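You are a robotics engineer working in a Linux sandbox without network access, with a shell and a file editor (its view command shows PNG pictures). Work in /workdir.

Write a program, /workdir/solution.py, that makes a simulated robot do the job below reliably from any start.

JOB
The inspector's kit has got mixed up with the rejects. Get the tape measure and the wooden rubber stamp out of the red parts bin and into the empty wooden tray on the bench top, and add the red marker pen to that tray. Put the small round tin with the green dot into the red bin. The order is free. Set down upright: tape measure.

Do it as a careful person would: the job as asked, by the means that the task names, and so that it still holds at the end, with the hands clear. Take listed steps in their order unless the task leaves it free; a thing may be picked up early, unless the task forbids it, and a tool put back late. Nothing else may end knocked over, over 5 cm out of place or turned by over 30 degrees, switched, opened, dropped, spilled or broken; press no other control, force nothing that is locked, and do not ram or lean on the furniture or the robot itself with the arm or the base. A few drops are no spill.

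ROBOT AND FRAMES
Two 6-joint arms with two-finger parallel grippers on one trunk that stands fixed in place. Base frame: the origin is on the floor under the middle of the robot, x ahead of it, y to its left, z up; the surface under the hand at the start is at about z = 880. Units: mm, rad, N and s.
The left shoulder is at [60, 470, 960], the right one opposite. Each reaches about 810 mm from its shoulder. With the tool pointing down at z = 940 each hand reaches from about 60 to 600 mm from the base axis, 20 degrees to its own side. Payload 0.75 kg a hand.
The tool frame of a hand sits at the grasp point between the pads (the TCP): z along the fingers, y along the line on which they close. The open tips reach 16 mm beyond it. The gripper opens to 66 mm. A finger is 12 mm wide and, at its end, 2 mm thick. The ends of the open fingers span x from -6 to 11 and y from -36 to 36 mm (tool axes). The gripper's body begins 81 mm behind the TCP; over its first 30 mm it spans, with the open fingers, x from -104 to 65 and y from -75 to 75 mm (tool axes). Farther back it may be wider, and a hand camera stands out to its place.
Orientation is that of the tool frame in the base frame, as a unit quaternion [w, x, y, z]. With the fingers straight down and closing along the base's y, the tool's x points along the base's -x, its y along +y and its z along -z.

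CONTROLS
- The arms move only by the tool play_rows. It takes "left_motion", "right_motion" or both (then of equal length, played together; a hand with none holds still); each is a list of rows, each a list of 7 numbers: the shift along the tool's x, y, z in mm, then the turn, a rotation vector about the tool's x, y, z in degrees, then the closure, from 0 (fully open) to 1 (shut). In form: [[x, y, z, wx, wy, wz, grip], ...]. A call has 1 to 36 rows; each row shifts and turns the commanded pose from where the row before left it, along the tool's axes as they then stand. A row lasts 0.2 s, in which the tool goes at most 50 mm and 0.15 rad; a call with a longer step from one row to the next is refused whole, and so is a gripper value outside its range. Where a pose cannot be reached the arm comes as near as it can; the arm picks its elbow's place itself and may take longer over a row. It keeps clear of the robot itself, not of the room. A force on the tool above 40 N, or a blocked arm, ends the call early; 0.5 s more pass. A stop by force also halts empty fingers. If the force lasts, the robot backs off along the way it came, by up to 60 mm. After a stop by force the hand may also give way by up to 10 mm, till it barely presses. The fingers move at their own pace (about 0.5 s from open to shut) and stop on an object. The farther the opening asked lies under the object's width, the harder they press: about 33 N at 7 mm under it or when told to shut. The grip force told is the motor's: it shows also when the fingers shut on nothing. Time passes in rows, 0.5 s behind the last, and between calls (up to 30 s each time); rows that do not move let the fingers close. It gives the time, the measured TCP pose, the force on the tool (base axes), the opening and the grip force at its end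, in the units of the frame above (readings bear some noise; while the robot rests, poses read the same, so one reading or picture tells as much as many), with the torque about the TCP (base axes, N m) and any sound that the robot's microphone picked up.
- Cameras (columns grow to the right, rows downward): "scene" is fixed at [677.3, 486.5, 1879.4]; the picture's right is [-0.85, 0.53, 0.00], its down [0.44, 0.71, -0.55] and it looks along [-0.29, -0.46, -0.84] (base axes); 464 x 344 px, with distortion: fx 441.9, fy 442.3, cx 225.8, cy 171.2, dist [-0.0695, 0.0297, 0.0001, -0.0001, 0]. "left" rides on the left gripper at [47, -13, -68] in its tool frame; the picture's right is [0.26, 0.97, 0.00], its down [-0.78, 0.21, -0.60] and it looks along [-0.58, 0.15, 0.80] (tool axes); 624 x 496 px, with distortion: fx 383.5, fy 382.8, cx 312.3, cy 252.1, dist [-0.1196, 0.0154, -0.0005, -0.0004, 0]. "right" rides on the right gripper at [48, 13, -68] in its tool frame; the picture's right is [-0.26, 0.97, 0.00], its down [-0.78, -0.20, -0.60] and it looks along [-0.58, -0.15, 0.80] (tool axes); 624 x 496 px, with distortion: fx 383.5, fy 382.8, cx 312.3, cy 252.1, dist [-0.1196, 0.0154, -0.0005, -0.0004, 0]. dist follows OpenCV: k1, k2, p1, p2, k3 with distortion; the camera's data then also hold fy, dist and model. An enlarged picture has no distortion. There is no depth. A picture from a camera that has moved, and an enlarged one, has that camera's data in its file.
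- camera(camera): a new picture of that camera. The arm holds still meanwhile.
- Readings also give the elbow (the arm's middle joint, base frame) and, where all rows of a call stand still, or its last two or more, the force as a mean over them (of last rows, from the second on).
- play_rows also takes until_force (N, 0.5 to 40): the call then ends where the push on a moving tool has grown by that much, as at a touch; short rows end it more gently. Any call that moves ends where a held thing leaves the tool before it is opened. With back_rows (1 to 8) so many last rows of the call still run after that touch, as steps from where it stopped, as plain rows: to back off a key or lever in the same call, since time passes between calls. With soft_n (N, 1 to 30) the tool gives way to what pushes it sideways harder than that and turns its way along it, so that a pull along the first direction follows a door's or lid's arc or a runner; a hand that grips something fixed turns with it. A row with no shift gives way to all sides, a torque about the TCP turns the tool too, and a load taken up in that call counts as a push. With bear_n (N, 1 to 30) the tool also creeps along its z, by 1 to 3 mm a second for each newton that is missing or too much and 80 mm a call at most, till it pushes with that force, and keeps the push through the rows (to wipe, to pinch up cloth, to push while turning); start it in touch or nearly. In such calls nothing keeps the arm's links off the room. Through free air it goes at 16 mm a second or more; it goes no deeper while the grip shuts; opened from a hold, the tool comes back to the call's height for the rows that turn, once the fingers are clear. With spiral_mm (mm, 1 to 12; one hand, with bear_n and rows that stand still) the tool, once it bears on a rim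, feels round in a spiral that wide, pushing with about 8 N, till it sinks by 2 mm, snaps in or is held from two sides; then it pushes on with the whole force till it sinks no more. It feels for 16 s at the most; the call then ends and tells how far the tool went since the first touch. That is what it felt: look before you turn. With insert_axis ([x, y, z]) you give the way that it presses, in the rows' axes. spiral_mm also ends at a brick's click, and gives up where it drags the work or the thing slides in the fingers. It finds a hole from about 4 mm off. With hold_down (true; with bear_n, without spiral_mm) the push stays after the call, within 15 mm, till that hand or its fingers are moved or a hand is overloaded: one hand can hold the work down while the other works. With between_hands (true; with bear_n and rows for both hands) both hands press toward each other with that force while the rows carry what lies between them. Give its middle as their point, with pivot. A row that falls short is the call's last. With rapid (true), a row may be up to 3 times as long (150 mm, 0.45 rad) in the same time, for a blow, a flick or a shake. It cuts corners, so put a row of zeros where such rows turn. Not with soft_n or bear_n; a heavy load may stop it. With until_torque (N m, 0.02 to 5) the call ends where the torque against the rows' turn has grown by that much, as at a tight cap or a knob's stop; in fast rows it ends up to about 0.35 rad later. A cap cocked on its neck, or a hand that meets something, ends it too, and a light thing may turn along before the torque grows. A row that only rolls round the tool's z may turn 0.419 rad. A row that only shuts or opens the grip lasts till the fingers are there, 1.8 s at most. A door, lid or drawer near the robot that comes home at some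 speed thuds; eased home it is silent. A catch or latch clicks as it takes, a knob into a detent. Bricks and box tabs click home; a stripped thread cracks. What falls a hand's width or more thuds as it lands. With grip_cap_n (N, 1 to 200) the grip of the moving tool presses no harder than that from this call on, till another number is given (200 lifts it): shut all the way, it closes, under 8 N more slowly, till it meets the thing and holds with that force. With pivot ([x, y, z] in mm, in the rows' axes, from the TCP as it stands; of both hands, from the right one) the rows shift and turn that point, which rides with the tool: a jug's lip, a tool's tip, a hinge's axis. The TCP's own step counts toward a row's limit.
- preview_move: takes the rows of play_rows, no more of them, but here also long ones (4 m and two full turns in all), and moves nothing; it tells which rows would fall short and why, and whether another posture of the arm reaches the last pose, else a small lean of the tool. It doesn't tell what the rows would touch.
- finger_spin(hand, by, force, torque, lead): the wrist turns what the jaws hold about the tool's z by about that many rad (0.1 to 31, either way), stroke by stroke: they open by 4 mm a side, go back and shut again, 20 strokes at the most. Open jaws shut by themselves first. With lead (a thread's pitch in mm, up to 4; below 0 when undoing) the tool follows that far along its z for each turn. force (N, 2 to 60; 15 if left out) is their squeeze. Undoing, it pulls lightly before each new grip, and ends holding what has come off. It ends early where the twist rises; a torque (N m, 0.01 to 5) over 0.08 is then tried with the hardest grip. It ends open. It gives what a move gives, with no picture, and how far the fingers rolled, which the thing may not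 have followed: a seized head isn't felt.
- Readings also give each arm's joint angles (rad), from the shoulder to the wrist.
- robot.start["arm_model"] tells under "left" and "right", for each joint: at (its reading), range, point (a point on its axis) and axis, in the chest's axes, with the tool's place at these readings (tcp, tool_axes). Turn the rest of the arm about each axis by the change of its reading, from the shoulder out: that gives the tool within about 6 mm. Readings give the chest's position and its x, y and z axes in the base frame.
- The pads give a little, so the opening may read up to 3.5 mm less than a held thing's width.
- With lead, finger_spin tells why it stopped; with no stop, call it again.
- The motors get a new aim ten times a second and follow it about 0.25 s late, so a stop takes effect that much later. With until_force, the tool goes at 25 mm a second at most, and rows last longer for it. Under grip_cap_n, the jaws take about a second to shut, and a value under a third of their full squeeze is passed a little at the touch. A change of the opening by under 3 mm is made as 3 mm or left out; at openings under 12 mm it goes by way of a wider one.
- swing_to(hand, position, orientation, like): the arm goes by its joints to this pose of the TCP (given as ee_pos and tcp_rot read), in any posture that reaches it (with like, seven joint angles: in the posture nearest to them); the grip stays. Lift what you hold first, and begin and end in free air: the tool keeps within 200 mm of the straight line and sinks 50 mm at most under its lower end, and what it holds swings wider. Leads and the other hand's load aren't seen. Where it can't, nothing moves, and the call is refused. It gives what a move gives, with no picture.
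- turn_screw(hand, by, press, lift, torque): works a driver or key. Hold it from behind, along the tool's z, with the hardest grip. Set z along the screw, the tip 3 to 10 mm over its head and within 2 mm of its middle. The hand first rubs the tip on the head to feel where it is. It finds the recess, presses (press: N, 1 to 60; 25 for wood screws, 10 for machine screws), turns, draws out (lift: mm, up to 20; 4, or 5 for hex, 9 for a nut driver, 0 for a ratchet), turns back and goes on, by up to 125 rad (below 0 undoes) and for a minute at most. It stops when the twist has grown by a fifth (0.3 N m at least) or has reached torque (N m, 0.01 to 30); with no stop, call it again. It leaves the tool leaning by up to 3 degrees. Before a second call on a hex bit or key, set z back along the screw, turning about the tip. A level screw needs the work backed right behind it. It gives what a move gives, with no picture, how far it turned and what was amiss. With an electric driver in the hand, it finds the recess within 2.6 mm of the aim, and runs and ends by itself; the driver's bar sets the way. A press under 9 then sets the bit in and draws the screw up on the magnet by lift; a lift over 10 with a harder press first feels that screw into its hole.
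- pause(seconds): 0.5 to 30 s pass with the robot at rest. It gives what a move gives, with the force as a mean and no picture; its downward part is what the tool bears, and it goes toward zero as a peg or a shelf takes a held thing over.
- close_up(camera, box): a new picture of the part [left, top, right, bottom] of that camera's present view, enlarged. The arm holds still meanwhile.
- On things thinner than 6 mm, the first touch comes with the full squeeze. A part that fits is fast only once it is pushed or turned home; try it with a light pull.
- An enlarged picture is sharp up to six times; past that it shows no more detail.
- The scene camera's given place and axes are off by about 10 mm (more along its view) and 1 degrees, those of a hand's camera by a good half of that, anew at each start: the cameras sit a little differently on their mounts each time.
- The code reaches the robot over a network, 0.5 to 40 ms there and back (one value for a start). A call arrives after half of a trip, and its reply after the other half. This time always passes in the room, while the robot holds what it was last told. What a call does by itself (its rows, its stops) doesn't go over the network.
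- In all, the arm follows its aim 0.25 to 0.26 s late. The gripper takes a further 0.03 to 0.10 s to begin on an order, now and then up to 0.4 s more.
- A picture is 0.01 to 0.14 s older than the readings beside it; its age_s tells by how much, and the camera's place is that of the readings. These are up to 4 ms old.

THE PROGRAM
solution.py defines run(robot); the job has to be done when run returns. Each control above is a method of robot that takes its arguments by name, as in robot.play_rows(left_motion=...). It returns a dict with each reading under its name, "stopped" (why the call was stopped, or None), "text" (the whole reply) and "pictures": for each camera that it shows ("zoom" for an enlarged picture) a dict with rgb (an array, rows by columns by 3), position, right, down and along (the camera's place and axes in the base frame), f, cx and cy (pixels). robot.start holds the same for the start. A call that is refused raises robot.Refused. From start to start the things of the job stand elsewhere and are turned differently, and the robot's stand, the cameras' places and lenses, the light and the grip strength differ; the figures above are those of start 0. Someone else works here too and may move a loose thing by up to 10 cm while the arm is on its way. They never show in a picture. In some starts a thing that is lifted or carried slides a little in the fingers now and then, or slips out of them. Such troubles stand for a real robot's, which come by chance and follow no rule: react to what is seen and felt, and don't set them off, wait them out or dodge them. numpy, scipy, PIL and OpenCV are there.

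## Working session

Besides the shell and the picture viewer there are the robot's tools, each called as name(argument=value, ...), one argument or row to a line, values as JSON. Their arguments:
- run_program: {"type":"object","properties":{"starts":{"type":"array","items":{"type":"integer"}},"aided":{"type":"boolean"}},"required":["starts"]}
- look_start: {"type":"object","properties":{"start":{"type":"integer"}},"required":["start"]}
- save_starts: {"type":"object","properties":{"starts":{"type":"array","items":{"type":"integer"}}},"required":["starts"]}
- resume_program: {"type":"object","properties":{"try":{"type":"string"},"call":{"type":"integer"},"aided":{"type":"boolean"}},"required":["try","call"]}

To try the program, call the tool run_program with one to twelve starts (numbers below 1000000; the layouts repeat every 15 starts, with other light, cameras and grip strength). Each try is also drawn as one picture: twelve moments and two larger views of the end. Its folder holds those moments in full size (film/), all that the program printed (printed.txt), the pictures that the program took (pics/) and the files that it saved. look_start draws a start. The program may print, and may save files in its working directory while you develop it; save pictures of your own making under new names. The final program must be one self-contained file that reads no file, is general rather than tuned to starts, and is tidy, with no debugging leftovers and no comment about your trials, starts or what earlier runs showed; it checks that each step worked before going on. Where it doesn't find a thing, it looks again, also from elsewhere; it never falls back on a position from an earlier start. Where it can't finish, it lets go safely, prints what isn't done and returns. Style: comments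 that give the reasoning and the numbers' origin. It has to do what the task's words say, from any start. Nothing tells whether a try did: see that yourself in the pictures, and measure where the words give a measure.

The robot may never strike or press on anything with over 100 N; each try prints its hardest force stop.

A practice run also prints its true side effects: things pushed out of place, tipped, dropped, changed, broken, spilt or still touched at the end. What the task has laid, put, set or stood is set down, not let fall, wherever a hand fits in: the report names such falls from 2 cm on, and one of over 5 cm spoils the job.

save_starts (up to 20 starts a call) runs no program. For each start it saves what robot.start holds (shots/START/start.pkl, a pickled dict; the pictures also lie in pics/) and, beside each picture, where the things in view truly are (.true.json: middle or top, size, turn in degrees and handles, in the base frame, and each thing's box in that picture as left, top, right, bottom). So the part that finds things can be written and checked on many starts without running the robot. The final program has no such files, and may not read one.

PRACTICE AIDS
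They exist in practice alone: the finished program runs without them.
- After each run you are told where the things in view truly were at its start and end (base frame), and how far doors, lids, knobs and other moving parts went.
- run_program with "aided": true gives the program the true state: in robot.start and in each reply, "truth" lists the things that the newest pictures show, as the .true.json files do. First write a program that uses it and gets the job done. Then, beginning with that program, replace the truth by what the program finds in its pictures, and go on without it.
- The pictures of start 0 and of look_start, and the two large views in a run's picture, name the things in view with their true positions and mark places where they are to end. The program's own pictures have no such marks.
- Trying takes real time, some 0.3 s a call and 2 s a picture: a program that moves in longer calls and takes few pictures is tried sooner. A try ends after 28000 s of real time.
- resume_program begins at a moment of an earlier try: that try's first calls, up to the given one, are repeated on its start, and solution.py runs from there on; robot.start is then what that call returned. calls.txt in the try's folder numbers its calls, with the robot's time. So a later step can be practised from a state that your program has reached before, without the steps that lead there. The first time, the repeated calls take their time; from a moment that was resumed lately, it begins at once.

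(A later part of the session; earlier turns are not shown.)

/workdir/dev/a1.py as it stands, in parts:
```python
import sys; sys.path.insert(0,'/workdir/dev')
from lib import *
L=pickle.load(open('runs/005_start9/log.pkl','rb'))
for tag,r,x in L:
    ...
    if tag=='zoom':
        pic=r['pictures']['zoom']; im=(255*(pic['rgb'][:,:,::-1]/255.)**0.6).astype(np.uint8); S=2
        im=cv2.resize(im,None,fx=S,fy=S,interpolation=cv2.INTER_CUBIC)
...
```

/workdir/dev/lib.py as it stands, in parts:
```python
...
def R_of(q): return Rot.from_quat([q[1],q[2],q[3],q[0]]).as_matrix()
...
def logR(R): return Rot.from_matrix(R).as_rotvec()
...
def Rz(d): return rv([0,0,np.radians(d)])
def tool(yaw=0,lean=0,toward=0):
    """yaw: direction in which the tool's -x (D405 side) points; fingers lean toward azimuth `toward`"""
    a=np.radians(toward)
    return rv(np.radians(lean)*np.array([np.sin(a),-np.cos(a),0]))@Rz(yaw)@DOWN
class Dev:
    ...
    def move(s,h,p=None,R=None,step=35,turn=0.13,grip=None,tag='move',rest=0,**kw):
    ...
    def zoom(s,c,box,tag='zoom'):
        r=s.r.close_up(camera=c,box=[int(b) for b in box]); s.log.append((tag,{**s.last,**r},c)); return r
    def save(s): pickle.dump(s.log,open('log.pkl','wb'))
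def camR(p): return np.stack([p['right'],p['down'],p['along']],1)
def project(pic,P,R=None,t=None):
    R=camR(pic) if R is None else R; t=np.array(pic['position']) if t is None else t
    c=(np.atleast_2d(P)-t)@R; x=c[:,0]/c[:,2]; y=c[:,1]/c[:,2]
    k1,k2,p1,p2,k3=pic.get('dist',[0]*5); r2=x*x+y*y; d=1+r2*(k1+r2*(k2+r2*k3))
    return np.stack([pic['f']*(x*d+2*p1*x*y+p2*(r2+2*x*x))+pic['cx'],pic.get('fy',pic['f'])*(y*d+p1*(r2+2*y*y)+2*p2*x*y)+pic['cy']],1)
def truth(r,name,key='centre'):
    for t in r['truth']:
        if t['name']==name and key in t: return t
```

View /workdir/viz/a.png

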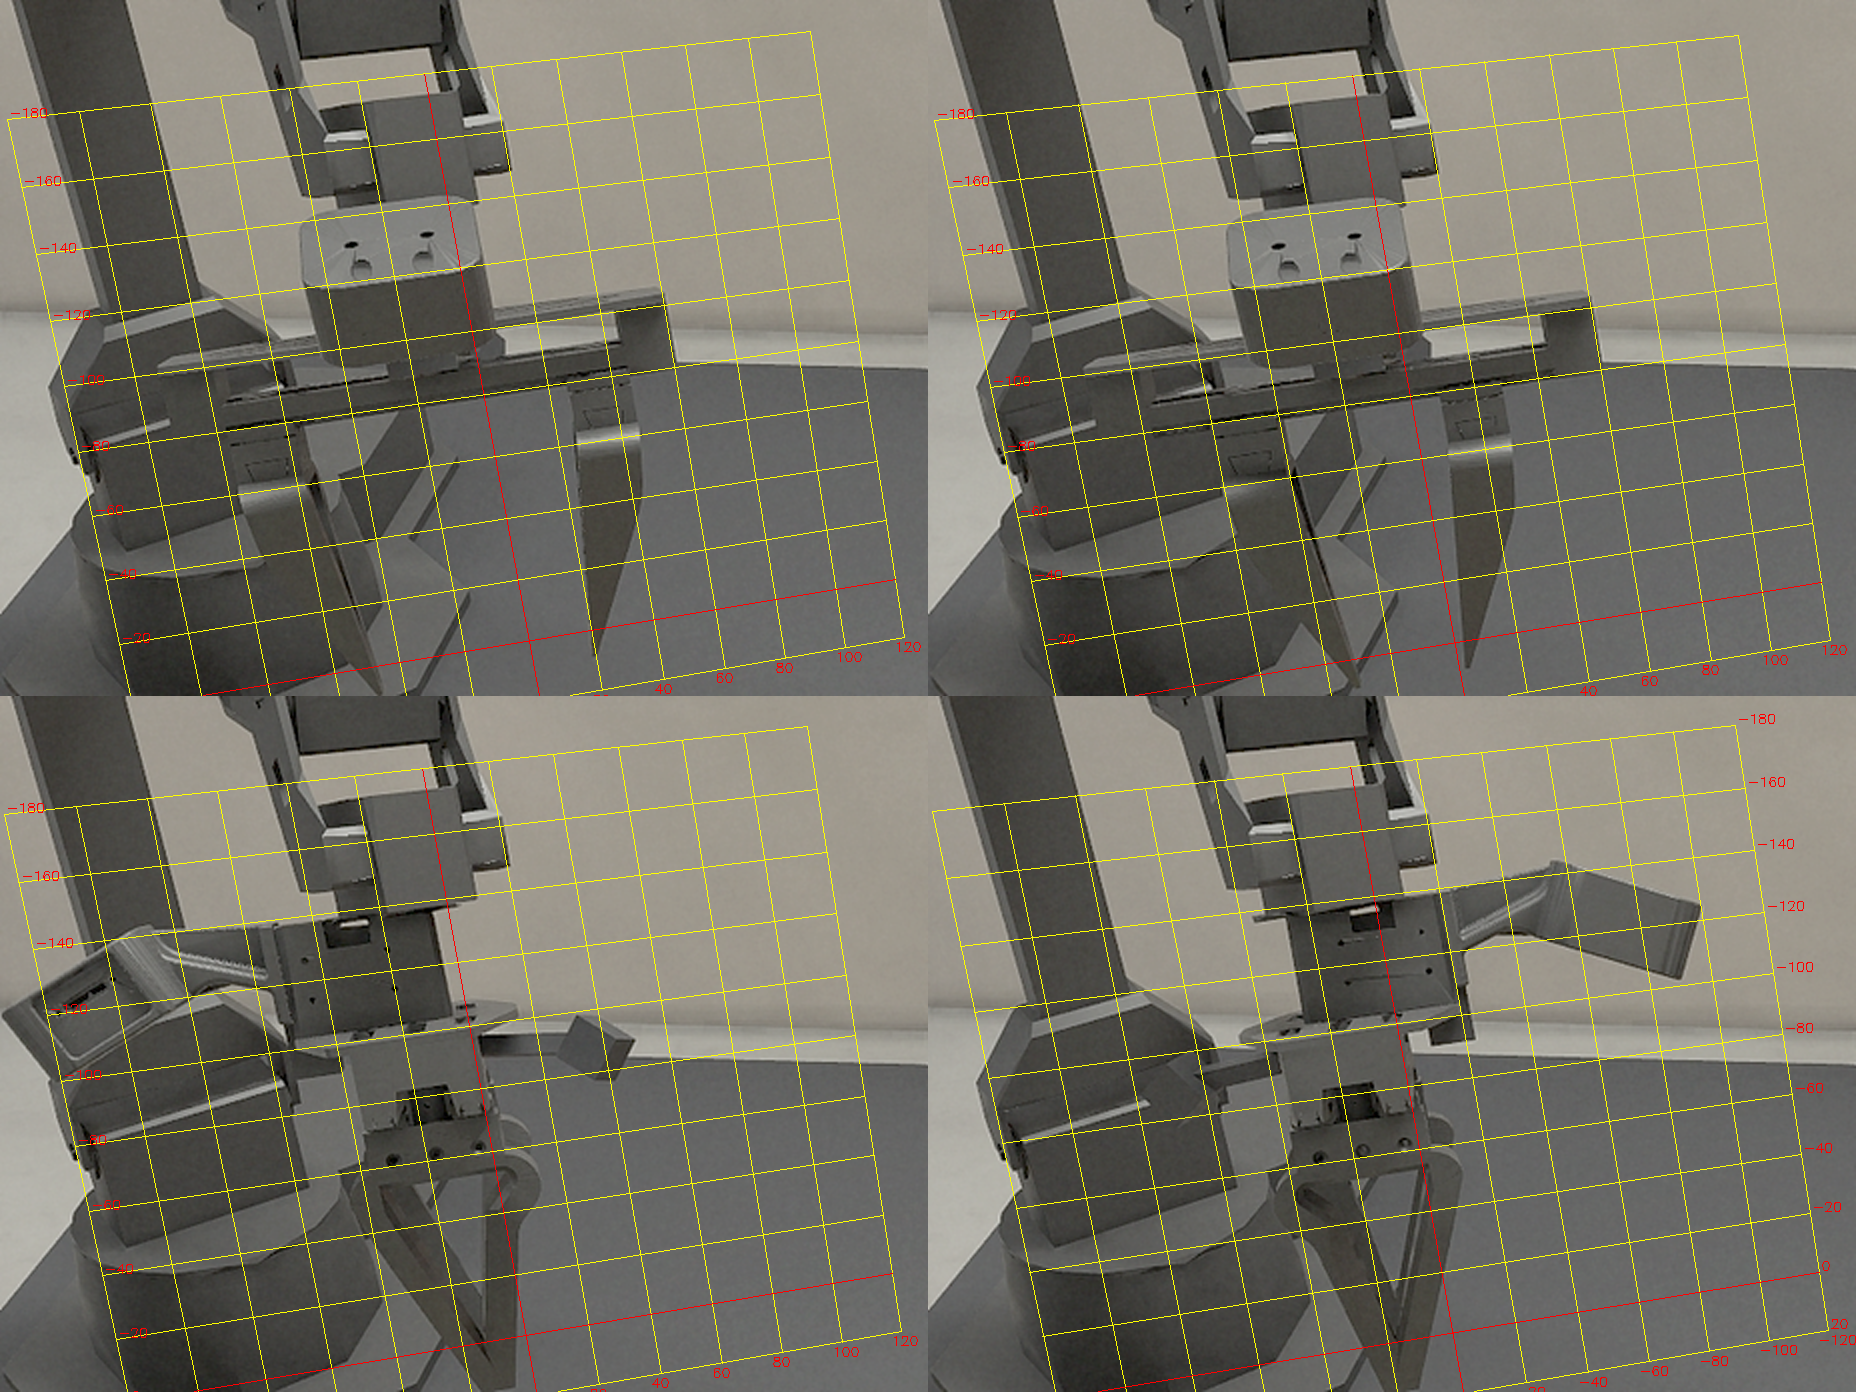

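```bash
cd /workdir; cat > dev/a2.py <<'EOF'
import sys; sys.path.insert(0,'/workdir/dev')
from lib import *
L=pickle.load(open('runs/005_start9/log.pkl','rb'))
def box(c,s,yaw,z0,z1):
    P=np.array([[a*s[0]/2,b*s[1]/2,0] for a,b in((-1,-1),(1,-1),(1,1),(-1,1))])@Rz(yaw).T+[c[0],c[1],0]
    return P+[0,0,z0],P+[0,0,z1]
ims=[]
for tag,r,x in L:
    if tag=='pic':
        pic=r['pictures'][x]; im=pic['rgb'][:,:,::-1].copy()
        for B in (box((420,120),(235,150),0,880,1005),box((420,-80),(250,146),0,880,907)):
            Q=B[1]
            for k in range(4):
                S=np.linspace(Q[k],Q[(k+1)%4],30); c=(S-pic['position'])@camR(pic); ok=(c[:,2]>20)&(np.hypot(c[:,0],c[:,1])<1.5*c[:,2])
                if ok.sum()>1: cv2.polylines(im,[project(pic,S[ok]).astype(np.int32)],False,(0,255,0),1)
        cv2.putText(im,str(len(ims)),(5,25),0,0.9,(0,255,255),2)
        ims.append(cv2.resize(im,(468,372),interpolation=cv2.INTER_AREA))
sel=[0,2,3,5,11,12,13,14,15,16,19,20]
ims=[ims[i] for i in sel]
cv2.imwrite('viz/a.png',np.vstack([np.hstack(ims[k:k+4]) for k in (0,4,8)]))
EOF
python3 dev/a2.py
```

```text
(no output)
```

View /workdir/viz/a.png

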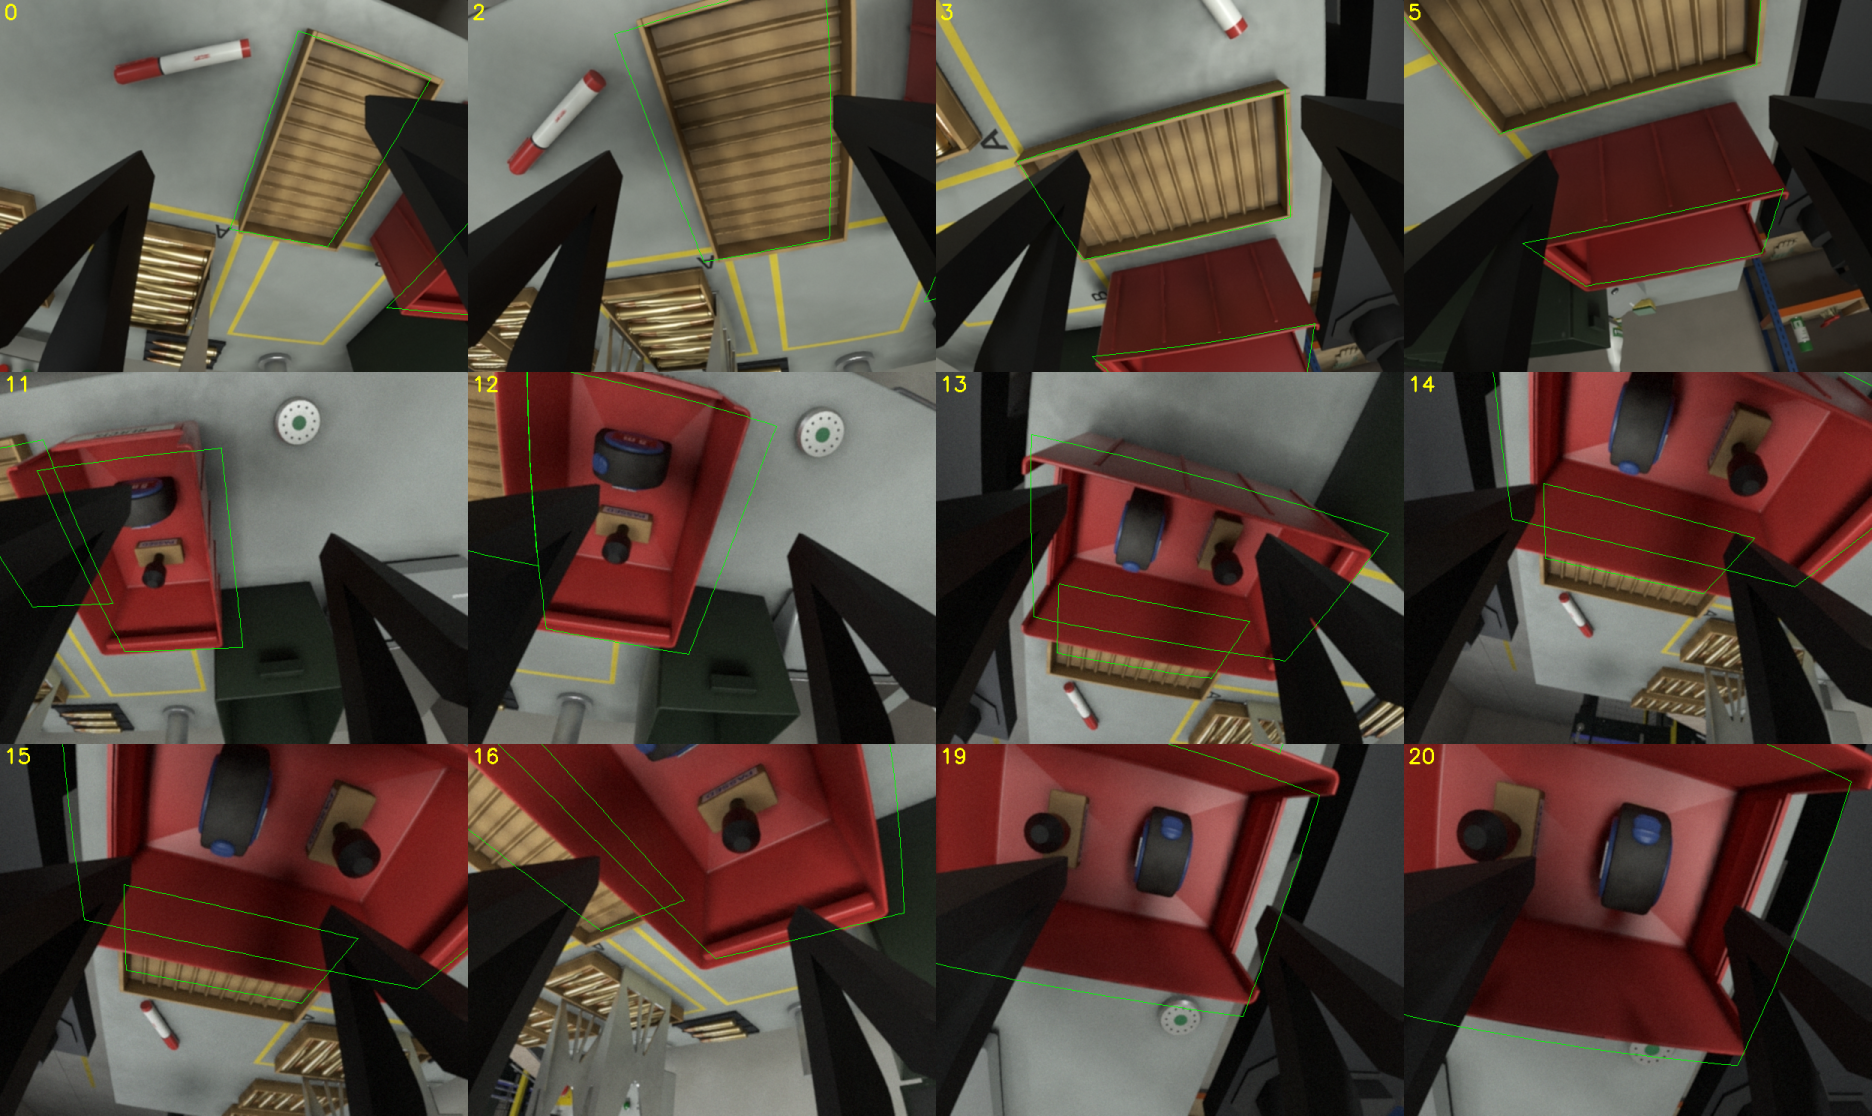

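```bash
cd /workdir; cat > solution.py <<'EOF'
import sys; sys.path.insert(0,'/workdir/dev')
from lib import *
def run(robot):
    d=Dev(robot); sc=robot.start['pictures']['scene']
    d.move('left',[250,480,1190],tool()); d.move('right',[250,-480,1190],tool())
    d.pic('scene')
    for name,rad in (('tape measure',60),('rubber stamp',60),('reject bin',150),('empty wooden tray',150),('marker pen',80),('green-dot desiccant tin',60)):
        t=truth(d.log[-1][1],name) or truth(robot.start,name)
        if t is None: continue
        u=project(sc,np.array(t['centre']))[0]; s=rad*sc['f']/np.linalg.norm(sc['position']-t['centre'])
        d.zoom('scene',[max(0,u[0]-s*4/3),max(0,u[1]-s),min(463,u[0]+s*4/3),min(343,u[1]+s)],tag=name)
    d.save()
EOF
```

```text
(no output)
```

run_program(
  starts=[7,13,1],
  aided=true,
)

```text
start 7: the program ran to its end; ended at 3 s after 9 calls; force stops 0; side effects: none; picture: runs/006_start7/film.png
truly, at the start (base frame, mm): tape measure middle [380.0, 170.0, 917.0], turned -90.0 degrees; wooden tray top [420.0, -30.0, 884.0], turned -90.0 degrees; rubber stamp middle [465.0, 170.0, 923.0], turned -90.0 degrees; marker pen middle [364.0, -209.0, 889.0], turned -143.0 degrees; green-dot desiccant tin middle [350.0, 334.0, 887.0], turned 89.0 degrees; reject bin middle [420.0, 170.0, 942.0], turned -90.0 degrees; brass cartridge middle [592.0, -460.0, 893.0], turned 3.0 degrees; brass cartridge middle [614.0, -460.0, 893.0], turned 3.0 degrees; empty wooden tray middle [420.0, -30.0, 893.0], turned -90.0 degrees; brass cartridge middle [635.0, -460.0, 893.0], turned 3.0 degrees; right bench drawer middle [399.0, -350.0, 752.0], slid to 0.0 (shut 0.0, open 360.0); brass cartridge middle [657.0, -460.0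, 893.0], turned 3.0 degrees; brass cartridge middle [614.0, -660.0, 893.0], turned 3.0 degrees; brass cartridge middle [592.0, -660.0, 893.0], turned 3.0 degrees
truly, at the end (base frame, mm): tape measure middle [380.0, 170.0, 917.0], turned -90.0 degrees; wooden tray top [420.0, -30.0, 884.0], turned -90.0 degrees; rubber stamp middle [465.0, 170.0, 923.0], turned -90.0 degrees; marker pen middle [364.0, -209.0, 889.0], turned -143.0 degrees; green-dot desiccant tin middle [350.0, 334.0, 887.0], turned 89.0 degrees; bench scale tare button middle [561.0, 470.0, 944.0], slid to -0.0 (shut 0.0, open 2.0); reject bin middle [420.0, 170.0, 942.0], turned -90.0 degrees; brass cartridge middle [592.0, -460.0, 893.0], turned 3.0 degrees
truly, parts that move: right bench drawer slides from 0 (shut) to 360 (open) mm: 0 at the start, 0 to 0 on the way, 0 at the end; bench scale tare button slides from 0 (shut) to 2 (open) mm: -0 at the start, -0 to -0 on the way, -0 at the end

start 13: the program ran to its end; ended at 4 s after 9 calls; force stops 0; side effects: none; picture: runs/006_start13/film.png
truly, at the start (base frame, mm): tape measure middle [380.0, 120.0, 917.0], turned -90.0 degrees; wooden tray top [389.0, -76.0, 884.0], turned 84.0 degrees; rubber stamp middle [465.0, 120.0, 923.0], turned -90.0 degrees; marker pen middle [416.0, -222.0, 889.0], turned -26.0 degrees; green-dot desiccant tin middle [471.0, 260.0, 887.0], turned -11.0 degrees; reject bin top [420.0, 120.0, 884.0], turned -90.0 degrees; reject bin middle [420.0, 120.0, 942.0], turned -90.0 degrees; empty wooden tray middle [389.0, -76.0, 893.0], turned 84.0 degrees; brass cartridge middle [592.0, -510.0, 893.0], turned 3.0 degrees; brass cartridge middle [614.0, -510.0, 893.0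], turned 3.0 degrees; brass cartridge middle [635.0, -510.0, 893.0], turned 3.0 degrees; brass cartridge middle [592.0, -250.0, 897.0], turned 3.0 degrees; brass cartridge middle [657.0, -510.0, 893.0], turned 3.0 degrees
truly, at the end (base frame, mm): tape measure middle [380.0, 120.0, 917.0], turned -90.0 degrees; wooden tray top [389.0, -76.0, 884.0], turned 84.0 degrees; rubber stamp middle [465.0, 120.0, 923.0], turned -90.0 degrees; marker pen middle [416.0, -222.0, 889.0], turned -26.0 degrees; green-dot desiccant tin middle [471.0, 260.0, 887.0], turned -11.0 degrees; reject bin top [420.0, 120.0, 884.0], turned -90.0 degrees; brass cartridge middle [592.0, -510.0, 893.0], turned 3.0 degrees

start 1: the program ran to its end; ended at 4 s after 9 calls; force stops 0; side effects: none; picture: runs/006_start1/film.png
truly, at the start (base frame, mm): tape measure middle [430.0, 120.0, 917.0], turned -90.0 degrees; wooden tray top [399.0, -90.0, 884.0], turned 89.0 degrees; rubber stamp middle [515.0, 120.0, 923.0], turned -90.0 degrees; marker pen middle [409.0, -300.0, 889.0], turned 69.0 degrees; green-dot desiccant tin middle [434.0, 305.0, 887.0], turned -132.0 degrees; reject bin top [470.0, 120.0, 884.0], turned -90.0 degrees; reject bin middle [470.0, 120.0, 942.0], turned -90.0 degrees; empty wooden tray middle [399.0, -90.0, 893.0], turned 89.0 degrees; brass cartridge middle [642.0, -510.0, 893.0], turned 3.0 degrees; right bench drawer middle [449.0, -400.0, 752.0], slid to 0.0 (shut 0.0, open 360.0); brass cartridge middle [664.0, -510.0, 893.0], turned 3.0 degrees
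truly, at the end (base frame, mm): tape measure middle [430.0, 120.0, 917.0], turned -90.0 degrees; wooden tray top [399.0, -90.0, 884.0], turned 89.0 degrees; rubber stamp middle [515.0, 120.0, 923.0], turned -90.0 degrees; marker pen middle [409.0, -300.0, 889.0], turned 69.0 degrees; green-dot desiccant tin middle [434.0, 305.0, 887.0], turned -132.0 degrees; reject bin top [470.0, 120.0, 884.0], turned -90.0 degrees; bench scale tare button middle [611.0, 420.0, 944.0], slid to -0.0 (shut 0.0, open 2.0)
truly, parts that move: right bench drawer slides from 0 (shut) to 360 (open) mm: 0 at the start, 0 to 0 on the way, 0 at the end; bench scale tare button slides from 0 (shut) to 2 (open) mm: -0 at the start, -0 to -0 on the way, -0 at the end
```

```bash
cd /workdir; cat > dev/a3.py <<'EOF'
import sys; sys.path.insert(0,'/workdir/dev')
from lib import *
rows=[]
for s in (7,13,1):
    L=pickle.load(open(f'runs/006_start{s}/log.pkl','rb'))
    D={tag:r for tag,r,x in L}
    row=[]
    for n in ('reject bin','tape measure','rubber stamp'):
        im=(255*(D[n]['pictures']['zoom']['rgb'][:,:,::-1]/255.)**0.7).astype(np.uint8)
        row.append(cv2.resize(im,None,fx=4/3,fy=4/3,interpolation=cv2.INTER_CUBIC))
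    rows.append(np.hstack(row))
cv2.imwrite('viz/a.png',np.vstack(rows))
import glob,json
seen=set()
for f in glob.glob('runs/00[56]*/log.pkl'):
    for tag,r,x in pickle.load(open(f,'rb')):
        for t in r.get('truth',[]):
            if t['name'] not in seen and 'size' in t and 'centre' in t: seen.add(t['name']); print(f[5:16],t)
EOF
python3 dev/a3.py | cut -c1-220
```

```text
005_start9/ {'name': 'tape measure', 'centre': [380.0, 120.0, 917.0], 'size': [72.0, 32.0, 67.0], 'yaw': -90.0, 'tilt': 1, 'foot_top_z': [884.0, 951.0]}
005_start9/ {'name': 'rubber stamp', 'centre': [465.0, 120.0, 923.0], 'size': [62.0, 30.0, 78.0], 'yaw': -90.0, 'tilt': 0, 'foot_top_z': [884.0, 962.0]}
005_start9/ {'name': 'marker pen', 'centre': [355.0, -263.0, 889.0], 'size': [135.0, 20.0, 18.0], 'yaw': -64.0, 'tilt': 0, 'foot_top_z': [880.0, 898.0]}
005_start9/ {'name': 'green-dot desiccant tin', 'centre': [315.0, 301.0, 887.0], 'size': [52.0, 52.0, 14.0], 'yaw': -176.0, 'tilt': 0, 'foot_top_z': [880.0, 894.0]}
005_start9/ {'name': 'reject bin', 'centre': [420.0, 120.0, 942.0], 'size': [150.0, 235.0, 125.0], 'yaw': -90.0, 'tilt': 0, 'foot_top_z': [880.0, 1005.0], 'handles': [[306.0, 120.0, 945.0]]}
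005_start9/ {'name': 'empty wooden tray', 'centre': [420.0, -80.0, 893.0], 'size': [146.0, 250.0, 27.0], 'yaw': -90.0, 'tilt': 0, 'foot_top_z': [880.0, 907.0]}
005_start9/ {'name': 'brass cartridge', 'centre': [592.0, -250.0, 897.0], 'size': [20.0, 20.0, 136.0], 'yaw': 3.0, 'tilt': 91, 'foot_top_z': [884.0, 910.0]}
005_start9/ {'name': 'metal frame', 'centre': [700.0, -250.0, 1045.0], 'size': [164.0, 132.0, 330.0], 'yaw': -90.0, 'tilt': 0, 'foot_top_z': [880.0, 1210.0]}
005_start9/ {'name': 'full wooden tray', 'centre': [700.0, -250.0, 897.0], 'size': [146.0, 250.0, 27.0], 'yaw': -90.0, 'tilt': 0, 'foot_top_z': [884.0, 911.0]}
005_start9/ {'name': 'lot 2208 steel can', 'centre': [696.0, 260.0, 971.0], 'size': [156.0, 305.0, 183.0], 'yaw': 90.0, 'tilt': 0, 'foot_top_z': [880.0, 1063.0]}
005_start9/ {'name': 'part-filled wooden tray', 'centre': [700.0, -510.0, 893.0], 'size': [146.0, 250.0, 27.0], 'yaw': -90.0, 'tilt': 0, 'foot_top_z': [880.0, 907.0]}
```

View /workdir/viz/a.png

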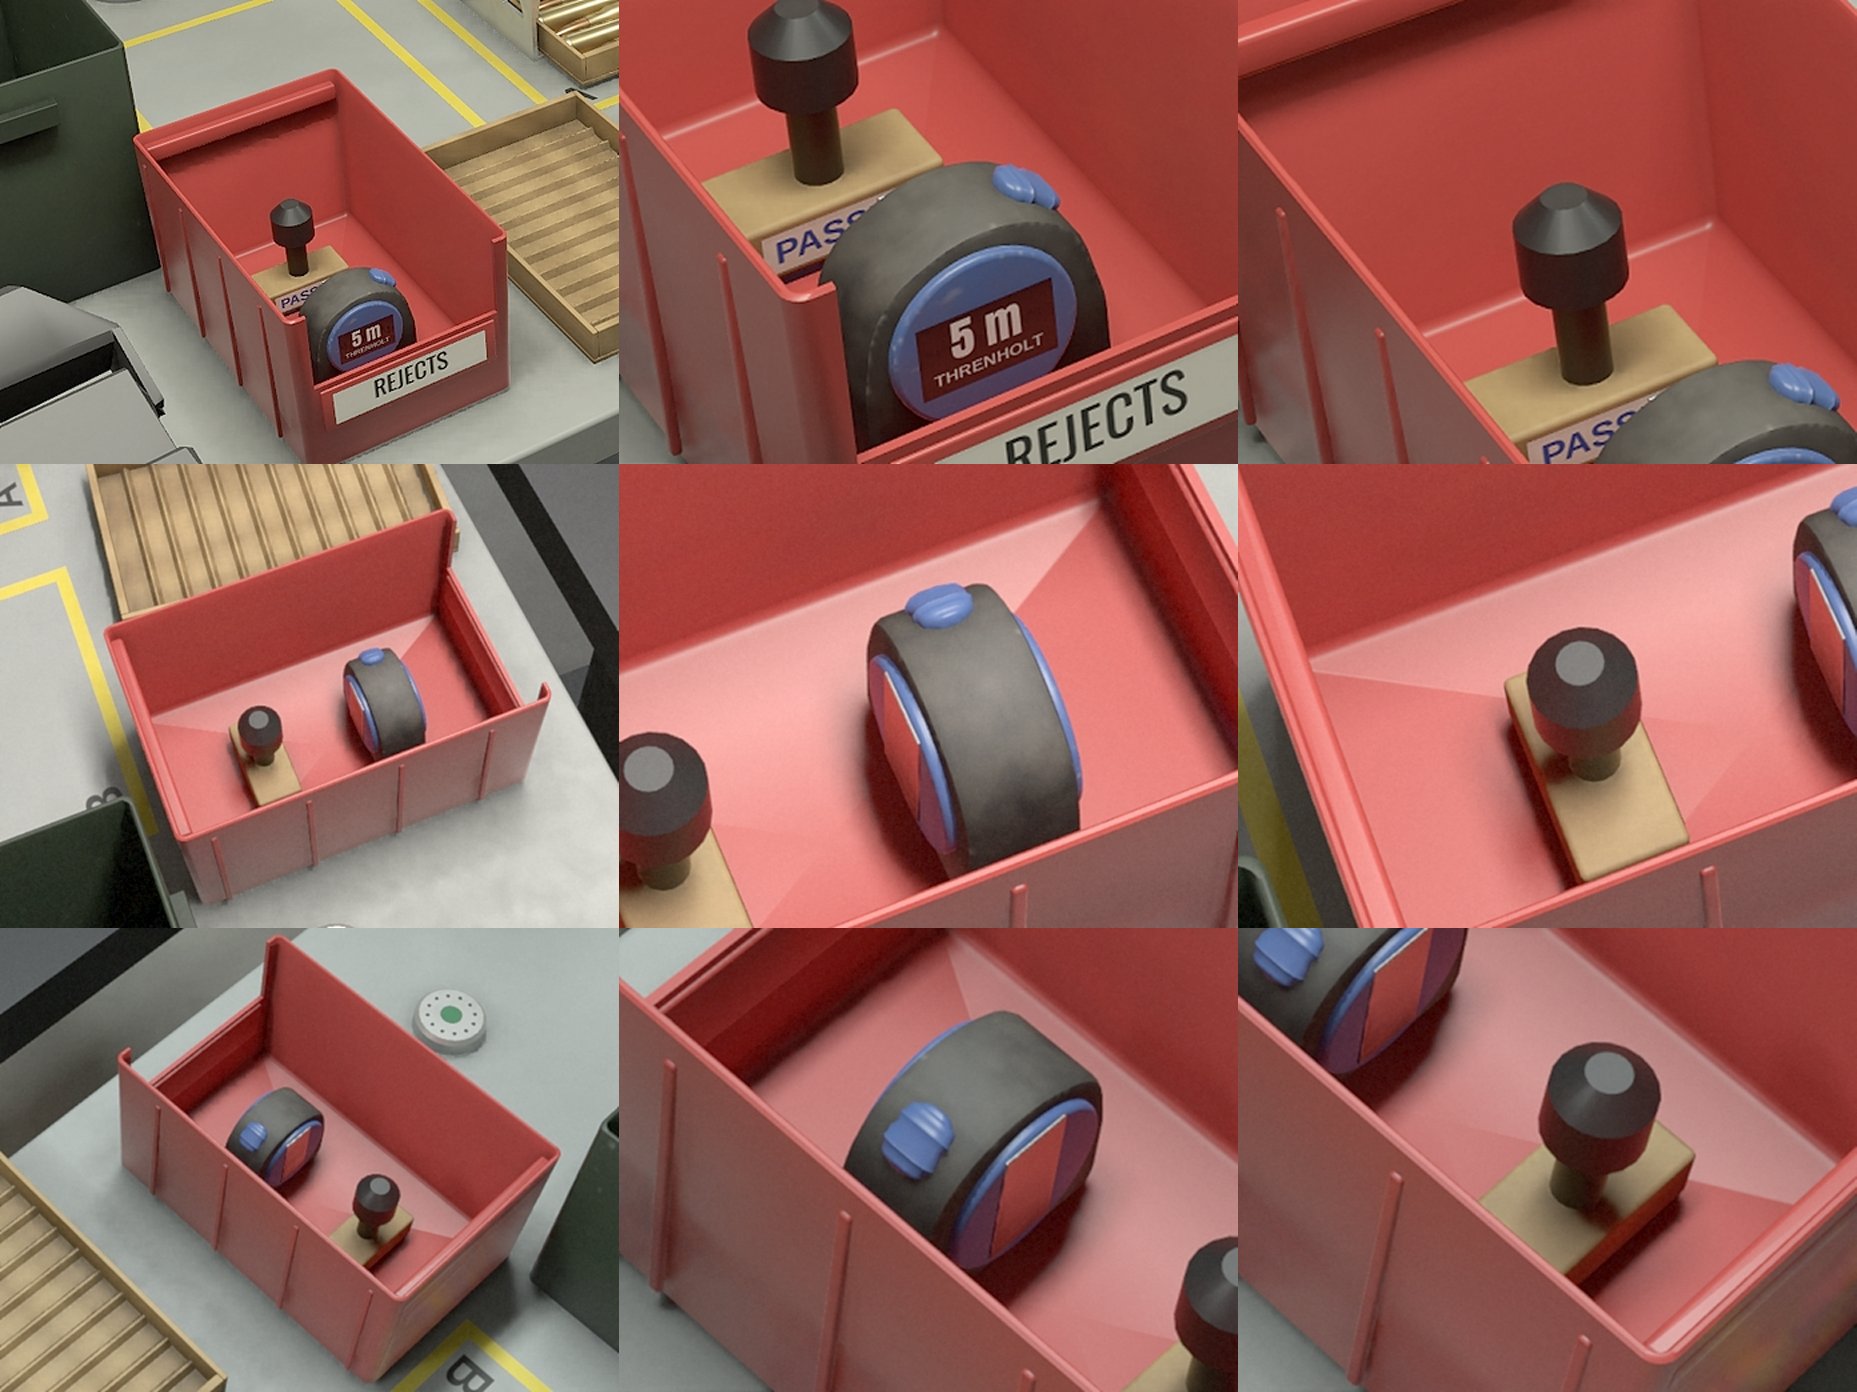

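```bash
cd /workdir; cat >> dev/lib.py <<'EOF'
SIDE={'left':-1,'right':1}
def _ry(a): c,s=np.cos(a),np.sin(a); return np.array([[c,0,s],[0,1,0],[-s,0,c]])
def _rz(a): c,s=np.cos(a),np.sin(a); return np.array([[c,-s,0],[s,c,0],[0,0,1]])
LO=np.array([-3.054,-1.815,0.035,-3.054,-1.83,-3.054]); HI=np.array([3.054,1.22,3.1,3.054,2.199,3.054])
def fk(h,q,frames=False):
    s=SIDE[h]; S=np.array([60,-470.*s,960]); A=_rz(s*q[0]); E=S+A@_ry(q[1])@[60,0,300]
    F=A@_ry(q[1]+q[2]); W=E+300*F[:,2]; G=F@_rz(s*q[3]); R=G@_ry(q[4])@_rz(s*q[5]); p=W+199.7*R[:,2]
    if frames: return p,R,[S,S,E,W,W,W],[np.array([0,0,s*1.]),A[:,1],A[:,1],s*F[:,2],G[:,1],s*R[:,2]]
    return p,R
def ik(h,p,R):
    s=SIDE[h]; W=np.array(p)-199.7*R[:,2]-[60,-470.*s,960]; az=np.arctan2(W[1],W[0]); d=np.linalg.norm(W); a=np.hypot(60,300)
    if d>=a+300: return None
    q2=np.arctan2(np.hypot(W[0],W[1]),W[2])-np.arccos((a*a+d*d-300**2)/(2*a*d))-np.arctan2(60,300)
    q3=np.pi-np.arccos((a*a+300**2-d*d)/(2*a*300))+np.arctan2(60,300)
    M=(_rz(az)@_ry(q2+q3)).T@R
    return np.array([s*az,q2,q3,s*np.arctan2(M[1,2],M[0,2]),np.arccos(M[2,2]),s*np.arctan2(M[2,1],-M[2,0])])
def q_of(r,h): return np.array(r[h+'_joint angles'])[[0,1,3,4,5,6]]
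def jmove(d,h,p,R,tag='move',grip=None,rest=0):
    """joint-space line played as rows"""
    q0=ik(h,*d.cmd[h]); q1=ik(h,p,R)
    if q1 is None or (q1<LO+.02).any() or (q1>HI-.02).any(): print('skip',h,p,q1); return None
    n=2
    while True:
        Ps=[fk(h,q) for q in np.linspace(q0,q1,n)]
        if all(np.linalg.norm(a[0]-b[0])<40 and np.linalg.norm(logR(a[1].T@b[1]))<0.145 for a,b in zip(Ps,Ps[1:])): break
        n+=1
    if grip is not None: d.grip[h]=grip
    rows=[[*map(float,a[1].T@(b[0]-a[0])),*map(float,np.degrees(logR(a[1].T@b[1]))),d.grip[h]] for a,b in zip(Ps,Ps[1:])]+[[0]*6+[d.grip[h]]]*rest
    for k in range(0,len(rows),36):
        r=d.r.play_rows(**{h+'_motion':rows[k:k+36]})
        if r['stopped']: print('STOP',h,p,r['stopped']); break
    d.cmd[h]=(np.array(p,float),R); d.last=r; d.log.append((tag,r,(h,np.array(p,float),R))); return r
EOF
cat > solution.py <<'EOF'
import sys; sys.path.insert(0,'/workdir/dev')
from lib import *
def run(robot):
    d=Dev(robot); B=np.array(truth(robot.start,'tape measure')['centre'])*[1,1,0]+[40,0,0]
    t=truth(robot.start,'wooden tray','top'); T=np.array(t['top'])*[1,1,0]
    jmove(d,'left',[300,450,1150],tool()); jmove(d,'right',[300,-450,1150],tool())
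    for h,s in (('left',1),('right',-1)):
        for g in (0,0.3,0.6,0.9):
            jmove(d,h,[330,s*470,1000],tool(0,-20,0),grip=g,rest=3); d.pic(h,'finger')
        jmove(d,h,[300,s*450,1150],tool(),grip=0)
    def look(h,p,R):
        if jmove(d,h,p,R,rest=2): d.pic(h)
    a=T+[-70,-20,1130]
    for dp,yaw in (([0,0,40],0),([0,0,-40],0),([40,0,0],0),([-40,0,0],0),([0,40,0],20),([0,-40,0],-20)):
        jmove(d,'right',a+dp,tool(yaw)); look('right',a,tool())
    for dp,R in (([-60,0,1060],tool()),([0,-60,1080],tool(90)),([0,-60,1120],tool(90,-10,90)),([0,0,1080],tool(150)),([0,0,1100],tool(-45)),([0,20,1080],tool(-90,20,90)),([-20,0,1100],tool(-90,25,70)),([-60,-150,1060],tool(60)),([-60,-200,1020],tool(60)),([-40,-50,1050],tool(20,10,45))):
        look('right',T+dp,R)
    jmove(d,'right',[300,-450,1150],tool())
    a=B+[-90,30,1150]
    for dp,yaw in (([0,0,30],0),([0,0,-40],0),([40,0,0],0),([-40,0,0],0),([0,40,0],20),([0,-30,0],-20)):
        jmove(d,'left',a+dp,tool(yaw,5,-45)); look('left',a,tool(0,5,-45))
    for dp,R in (([-40,60,1150],tool(-90)),([-40,150,1100],tool(-70)),([-60,200,1050],tool(-70)),([-40,0,1170],tool(90,22,-90)),([-40,0,1110],tool(90,20,-90)),([-40,0,1050],tool(90,20,-90)),([20,0,1130],tool(100,25,-70)),([-60,-100,1100],tool(105,28,-70)),([-70,-150,1060],tool(105,28,-70)),([-70,-100,1100],tool(0,28,-60)),([-70,-120,1080],tool(-60,28,-60)),([-70,-120,1080],tool(-200,28,-30))):
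        look('left',B+dp,R)
    d.save()
EOF
python3 -c "
import sys; sys.path.insert(0,'dev')
from lib import *
for i in (0,9):
  s=pickle.load(open(f'shots/{i}/start.pkl','rb'))
  for h in ('left','right'):
    q=q_of(s,h); p,R=fk(h,q); print(np.round(p-s[h+'_ee_pos'],1), np.round(ik(h,s[h+'_ee_pos'],R_of(s[h+'_tcp_rot']))-q,3))
"
```

```text
[-0.1  0.2  0.2] [ 0.001 -0.002  0.002 -0.    -0.003  0.002]
[-0.2  0.1  0.3] [-0.001 -0.003  0.005  0.001 -0.005  0.001]
[0.3 0.3 0.6] [-0.    -0.002  0.005  0.002 -0.004  0.   ]
[-0.2  0.6 -0.2] [-0.001 -0.005  0.008 -0.001 -0.005  0.001]
```

run_program(
  starts=[8,12,2],
  aided=true,
)

```text
start 8: the program ran to its end; ended at 101 s after 92 calls; force stops 0; side effects: none; picture: runs/007_start8/film.png
truly, at the start (base frame, mm): tape measure middle [380.0, 120.0, 917.0], turned -90.0 degrees; wooden tray top [420.0, -80.0, 884.0], turned -90.0 degrees; rubber stamp middle [465.0, 120.0, 923.0], turned -90.0 degrees; marker pen middle [473.0, -350.0, 889.0], turned -158.0 degrees; green-dot desiccant tin middle [472.0, 265.0, 887.0], turned -83.0 degrees; reject bin top [420.0, 120.0, 884.0], turned -90.0 degrees; reject bin middle [420.0, 120.0, 942.0], turned -90.0 degrees; empty wooden tray middle [420.0, -80.0, 893.0], turned -90.0 degrees
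truly, at the end (base frame, mm): tape measure middle [380.0, 120.0, 917.0], turned -90.0 degrees; wooden tray top [420.0, -80.0, 884.0], turned -90.0 degrees; rubber stamp middle [465.0, 120.0, 923.0], turned -90.0 degrees; marker pen middle [473.0, -350.0, 889.0], turned -158.0 degrees; green-dot desiccant tin middle [472.0, 265.0, 887.0], turned -83.0 degrees; reject bin top [420.0, 120.0, 884.0], turned -90.0 degrees; reject bin middle [420.0, 120.0, 942.0], turned -90.0 degrees; empty wooden tray middle [420.0, -80.0, 893.0], turned -90.0 degrees; brass cartridge middle [592.0, -510.0, 893.0], turned 3.0 degrees; brass cartridge middle [614.0, -250.0, 897.0], turned 3.0 degrees; brass cartridge middle [614.0, -510.0, 893.0], turned 3.0 degrees; brass cartridge middle [592.0, -250.0, 897.0], turned 3.0 degrees; brass cartridge middle [657.0, -250.0, 897.0], turned 3.0 degrees; brass cartridge middle [635.0, -510.0, 893.0], turned 3.0 degrees; brass cartridge middle [635.0, -250.0, 897.0], turned 3.0 degrees; metal frame middle [700.0, -250.0, 1045.0], turned -90.0 degrees
truly, parts that move: left bench drawer slides from 0 (shut) to 360 (open) mm: 0 at the start, 0 to 0 on the way, 0 at the end; right bench drawer slides from 0 (shut) to 360 (open) mm: 0 at the start, 0 to 0 on the way, 0 at the end; bench scale tare button slides from 0 (shut) to 2 (open) mm: -0 at the start, -0 to -0 on the way, -0 at the end
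skip right [ 350. -100. 1170.] None
skip right [ 390. -100. 1130.] None
skip right [ 350.  -60. 1130.] None
skip right [ 420. -140. 1120.] None
skip right [ 420.  -80. 1080.] None
skip right [ 420.  -80. 1100.] None

start 12: the program ran to its end; ended at 102 s after 96 calls; force stops 0; side effects: none; picture: runs/007_start12/film.png
truly, at the start (base frame, mm): tape measure middle [380.0, 70.0, 917.0], turned -90.0 degrees; wooden tray top [405.0, -110.0, 884.0], turned 92.0 degrees; rubber stamp middle [465.0, 70.0, 923.0], turned -90.0 degrees; marker pen middle [299.0, -297.0, 889.0], turned -109.0 degrees; green-dot desiccant tin middle [438.0, 367.0, 887.0], turned 128.0 degrees; reject bin top [420.0, 70.0, 884.0], turned -90.0 degrees; reject bin middle [420.0, 70.0, 942.0], turned -90.0 degrees; brass cartridge middle [592.0, -560.0, 893.0], turned 3.0 degrees; empty wooden tray middle [405.0, -110.0, 893.0], turned 92.0 degrees; brass cartridge middle [614.0, -560.0, 893.0], turned 3.0 degrees; right bench drawer middle [399.0, -450.0, 752.0], slid to 0.0 (shut 0.0, open 360.0); brass cartridge middle [592.0, -300.0, 897.0], turned 3.0 degrees; metal frame middle [700.0, -300.0, 1045.0], turned -90.0 degrees; brass cartridge middle [635.0, -560.0, 893.0], turned 3.0 degrees; brass cartridge middle [657.0, -560.0, 893.0], turned 3.0 degrees; brass cartridge middle [614.0, -300.0, 897.0], turned 3.0 degrees
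truly, at the end (base frame, mm): tape measure middle [380.0, 70.0, 917.0], turned -90.0 degrees; wooden tray top [405.0, -110.0, 884.0], turned 92.0 degrees; rubber stamp middle [465.0, 70.0, 923.0], turned -90.0 degrees; marker pen middle [299.0, -297.0, 889.0], turned -109.0 degrees; green-dot desiccant tin middle [438.0, 367.0, 887.0], turned 128.0 degrees; reject bin top [420.0, 70.0, 884.0], turned -90.0 degrees; empty wooden tray middle [405.0, -110.0, 893.0], turned 92.0 degrees; reject bin middle [420.0, 70.0, 942.0], turned -90.0 degrees; brass cartridge middle [614.0, -300.0, 897.0], turned 3.0 degrees; brass cartridge middle [592.0, -300.0, 897.0], turned 3.0 degrees; brass cartridge middle [592.0, -560.0, 893.0], turned 3.0 degrees; right bench drawer middle [399.0, -450.0, 752.0], slid to 0.0 (shut 0.0, open 360.0); brass cartridge middle [614.0, -560.0, 893.0], turned 3.0 degrees; brass cartridge middle [657.0, -300.0, 897.0], turned 3.0 degrees; metal frame middle [700.0, -300.0, 1045.0], turned -90.0 degrees; brass cartridge middle [635.0, -300.0, 897.0], turned 3.0 degrees
truly, parts that move: right bench drawer slides from 0 (shut) to 360 (open) mm: 0 at the start, 0 to 0 on the way, 0 at the end; bench scale tare button slides from 0 (shut) to 2 (open) mm: -0 at the start, -0 to -0 on the way, -0 at the end; left bench drawer slides from 0 (shut) to 360 (open) mm: 0 at the start, 0 to 0 on the way, 0 at the end
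skip left [ 330.  100. 1180.] None
skip left [ 370.  100. 1150.] None
skip left [ 330.   70. 1150.] None
skip left [ 380.  130. 1150.] None

start 2: the program ran to its end; ended at 98 s after 92 calls; force stops 0; side effects: none; picture: runs/007_start2/film.png
truly, at the start (base frame, mm): tape measure middle [380.0, 120.0, 917.0], turned -90.0 degrees; wooden tray top [395.0, -69.0, 884.0], turned 76.0 degrees; rubber stamp middle [465.0, 120.0, 923.0], turned -90.0 degrees; marker pen middle [305.0, -327.0, 889.0], turned -4.0 degrees; green-dot desiccant tin middle [329.0, 369.0, 887.0], turned -78.0 degrees; reject bin top [420.0, 120.0, 884.0], turned -90.0 degrees; reject bin middle [420.0, 120.0, 942.0], turned -90.0 degrees; empty wooden tray middle [395.0, -69.0, 893.0], turned 76.0 degrees; brass cartridge middle [592.0, -510.0, 893.0], turned 3.0 degrees; brass cartridge middle [614.0, -510.0, 893.0], turned 3.0 degrees; right bench drawer middle [399.0, -400.0, 752.0], slid to 0.0 (shut 0.0, open 360.0); brass cartridge middle [635.0, -510.0, 893.0], turned 3.0 degrees; brass cartridge middle [657.0, -510.0, 893.0], turned 3.0 degrees
truly, at the end (base frame, mm): tape measure middle [380.0, 120.0, 917.0], turned -90.0 degrees; wooden tray top [395.0, -69.0, 884.0], turned 76.0 degrees; rubber stamp middle [465.0, 120.0, 923.0], turned -90.0 degrees; marker pen middle [305.0, -327.0, 889.0], turned -4.0 degrees; green-dot desiccant tin middle [329.0, 369.0, 887.0], turned -78.0 degrees; reject bin top [420.0, 120.0, 884.0], turned -90.0 degrees; reject bin middle [420.0, 120.0, 942.0], turned -90.0 degrees; empty wooden tray middle [395.0, -69.0, 893.0], turned 76.0 degrees; brass cartridge middle [592.0, -510.0, 893.0], turned 3.0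 degrees; brass cartridge middle [614.0, -510.0, 893.0], turned 3.0 degrees; right bench drawer middle [399.0, -400.0, 752.0], slid to 0.0 (shut 0.0, open 360.0); brass cartridge middle [657.0, -250.0, 897.0], turned 3.0 degrees; brass cartridge middle [635.0, -510.0, 893.0], turned 3.0 degrees; brass cartridge middle [635.0, -250.0, 897.0], turned 3.0 degrees; metal frame middle [700.0, -250.0, 1045.0], turned -90.0 degrees; brass cartridge middle [657.0, -510.0, 893.0], turned 3.0 degrees
truly, parts that move: right bench drawer slides from 0 (shut) to 360 (open) mm: 0 at the start, 0 to 0 on the way, 0 at the end; left bench drawer slides from 0 (shut) to 360 (open) mm: 0 at the start, 0 to 0 on the way, 0 at the end; bench scale tare button slides from 0 (shut) to 2 (open) mm: -0 at the start, -0 to -0 on the way, -0 at the end
skip right [ 325.  -89. 1170.] None
skip right [ 365.  -89. 1130.] None
skip right [ 325.  -49. 1130.] None
skip right [ 395. -129. 1120.] None
skip right [ 395.  -69. 1080.] None
skip right [ 395.  -69. 1100.] None
```

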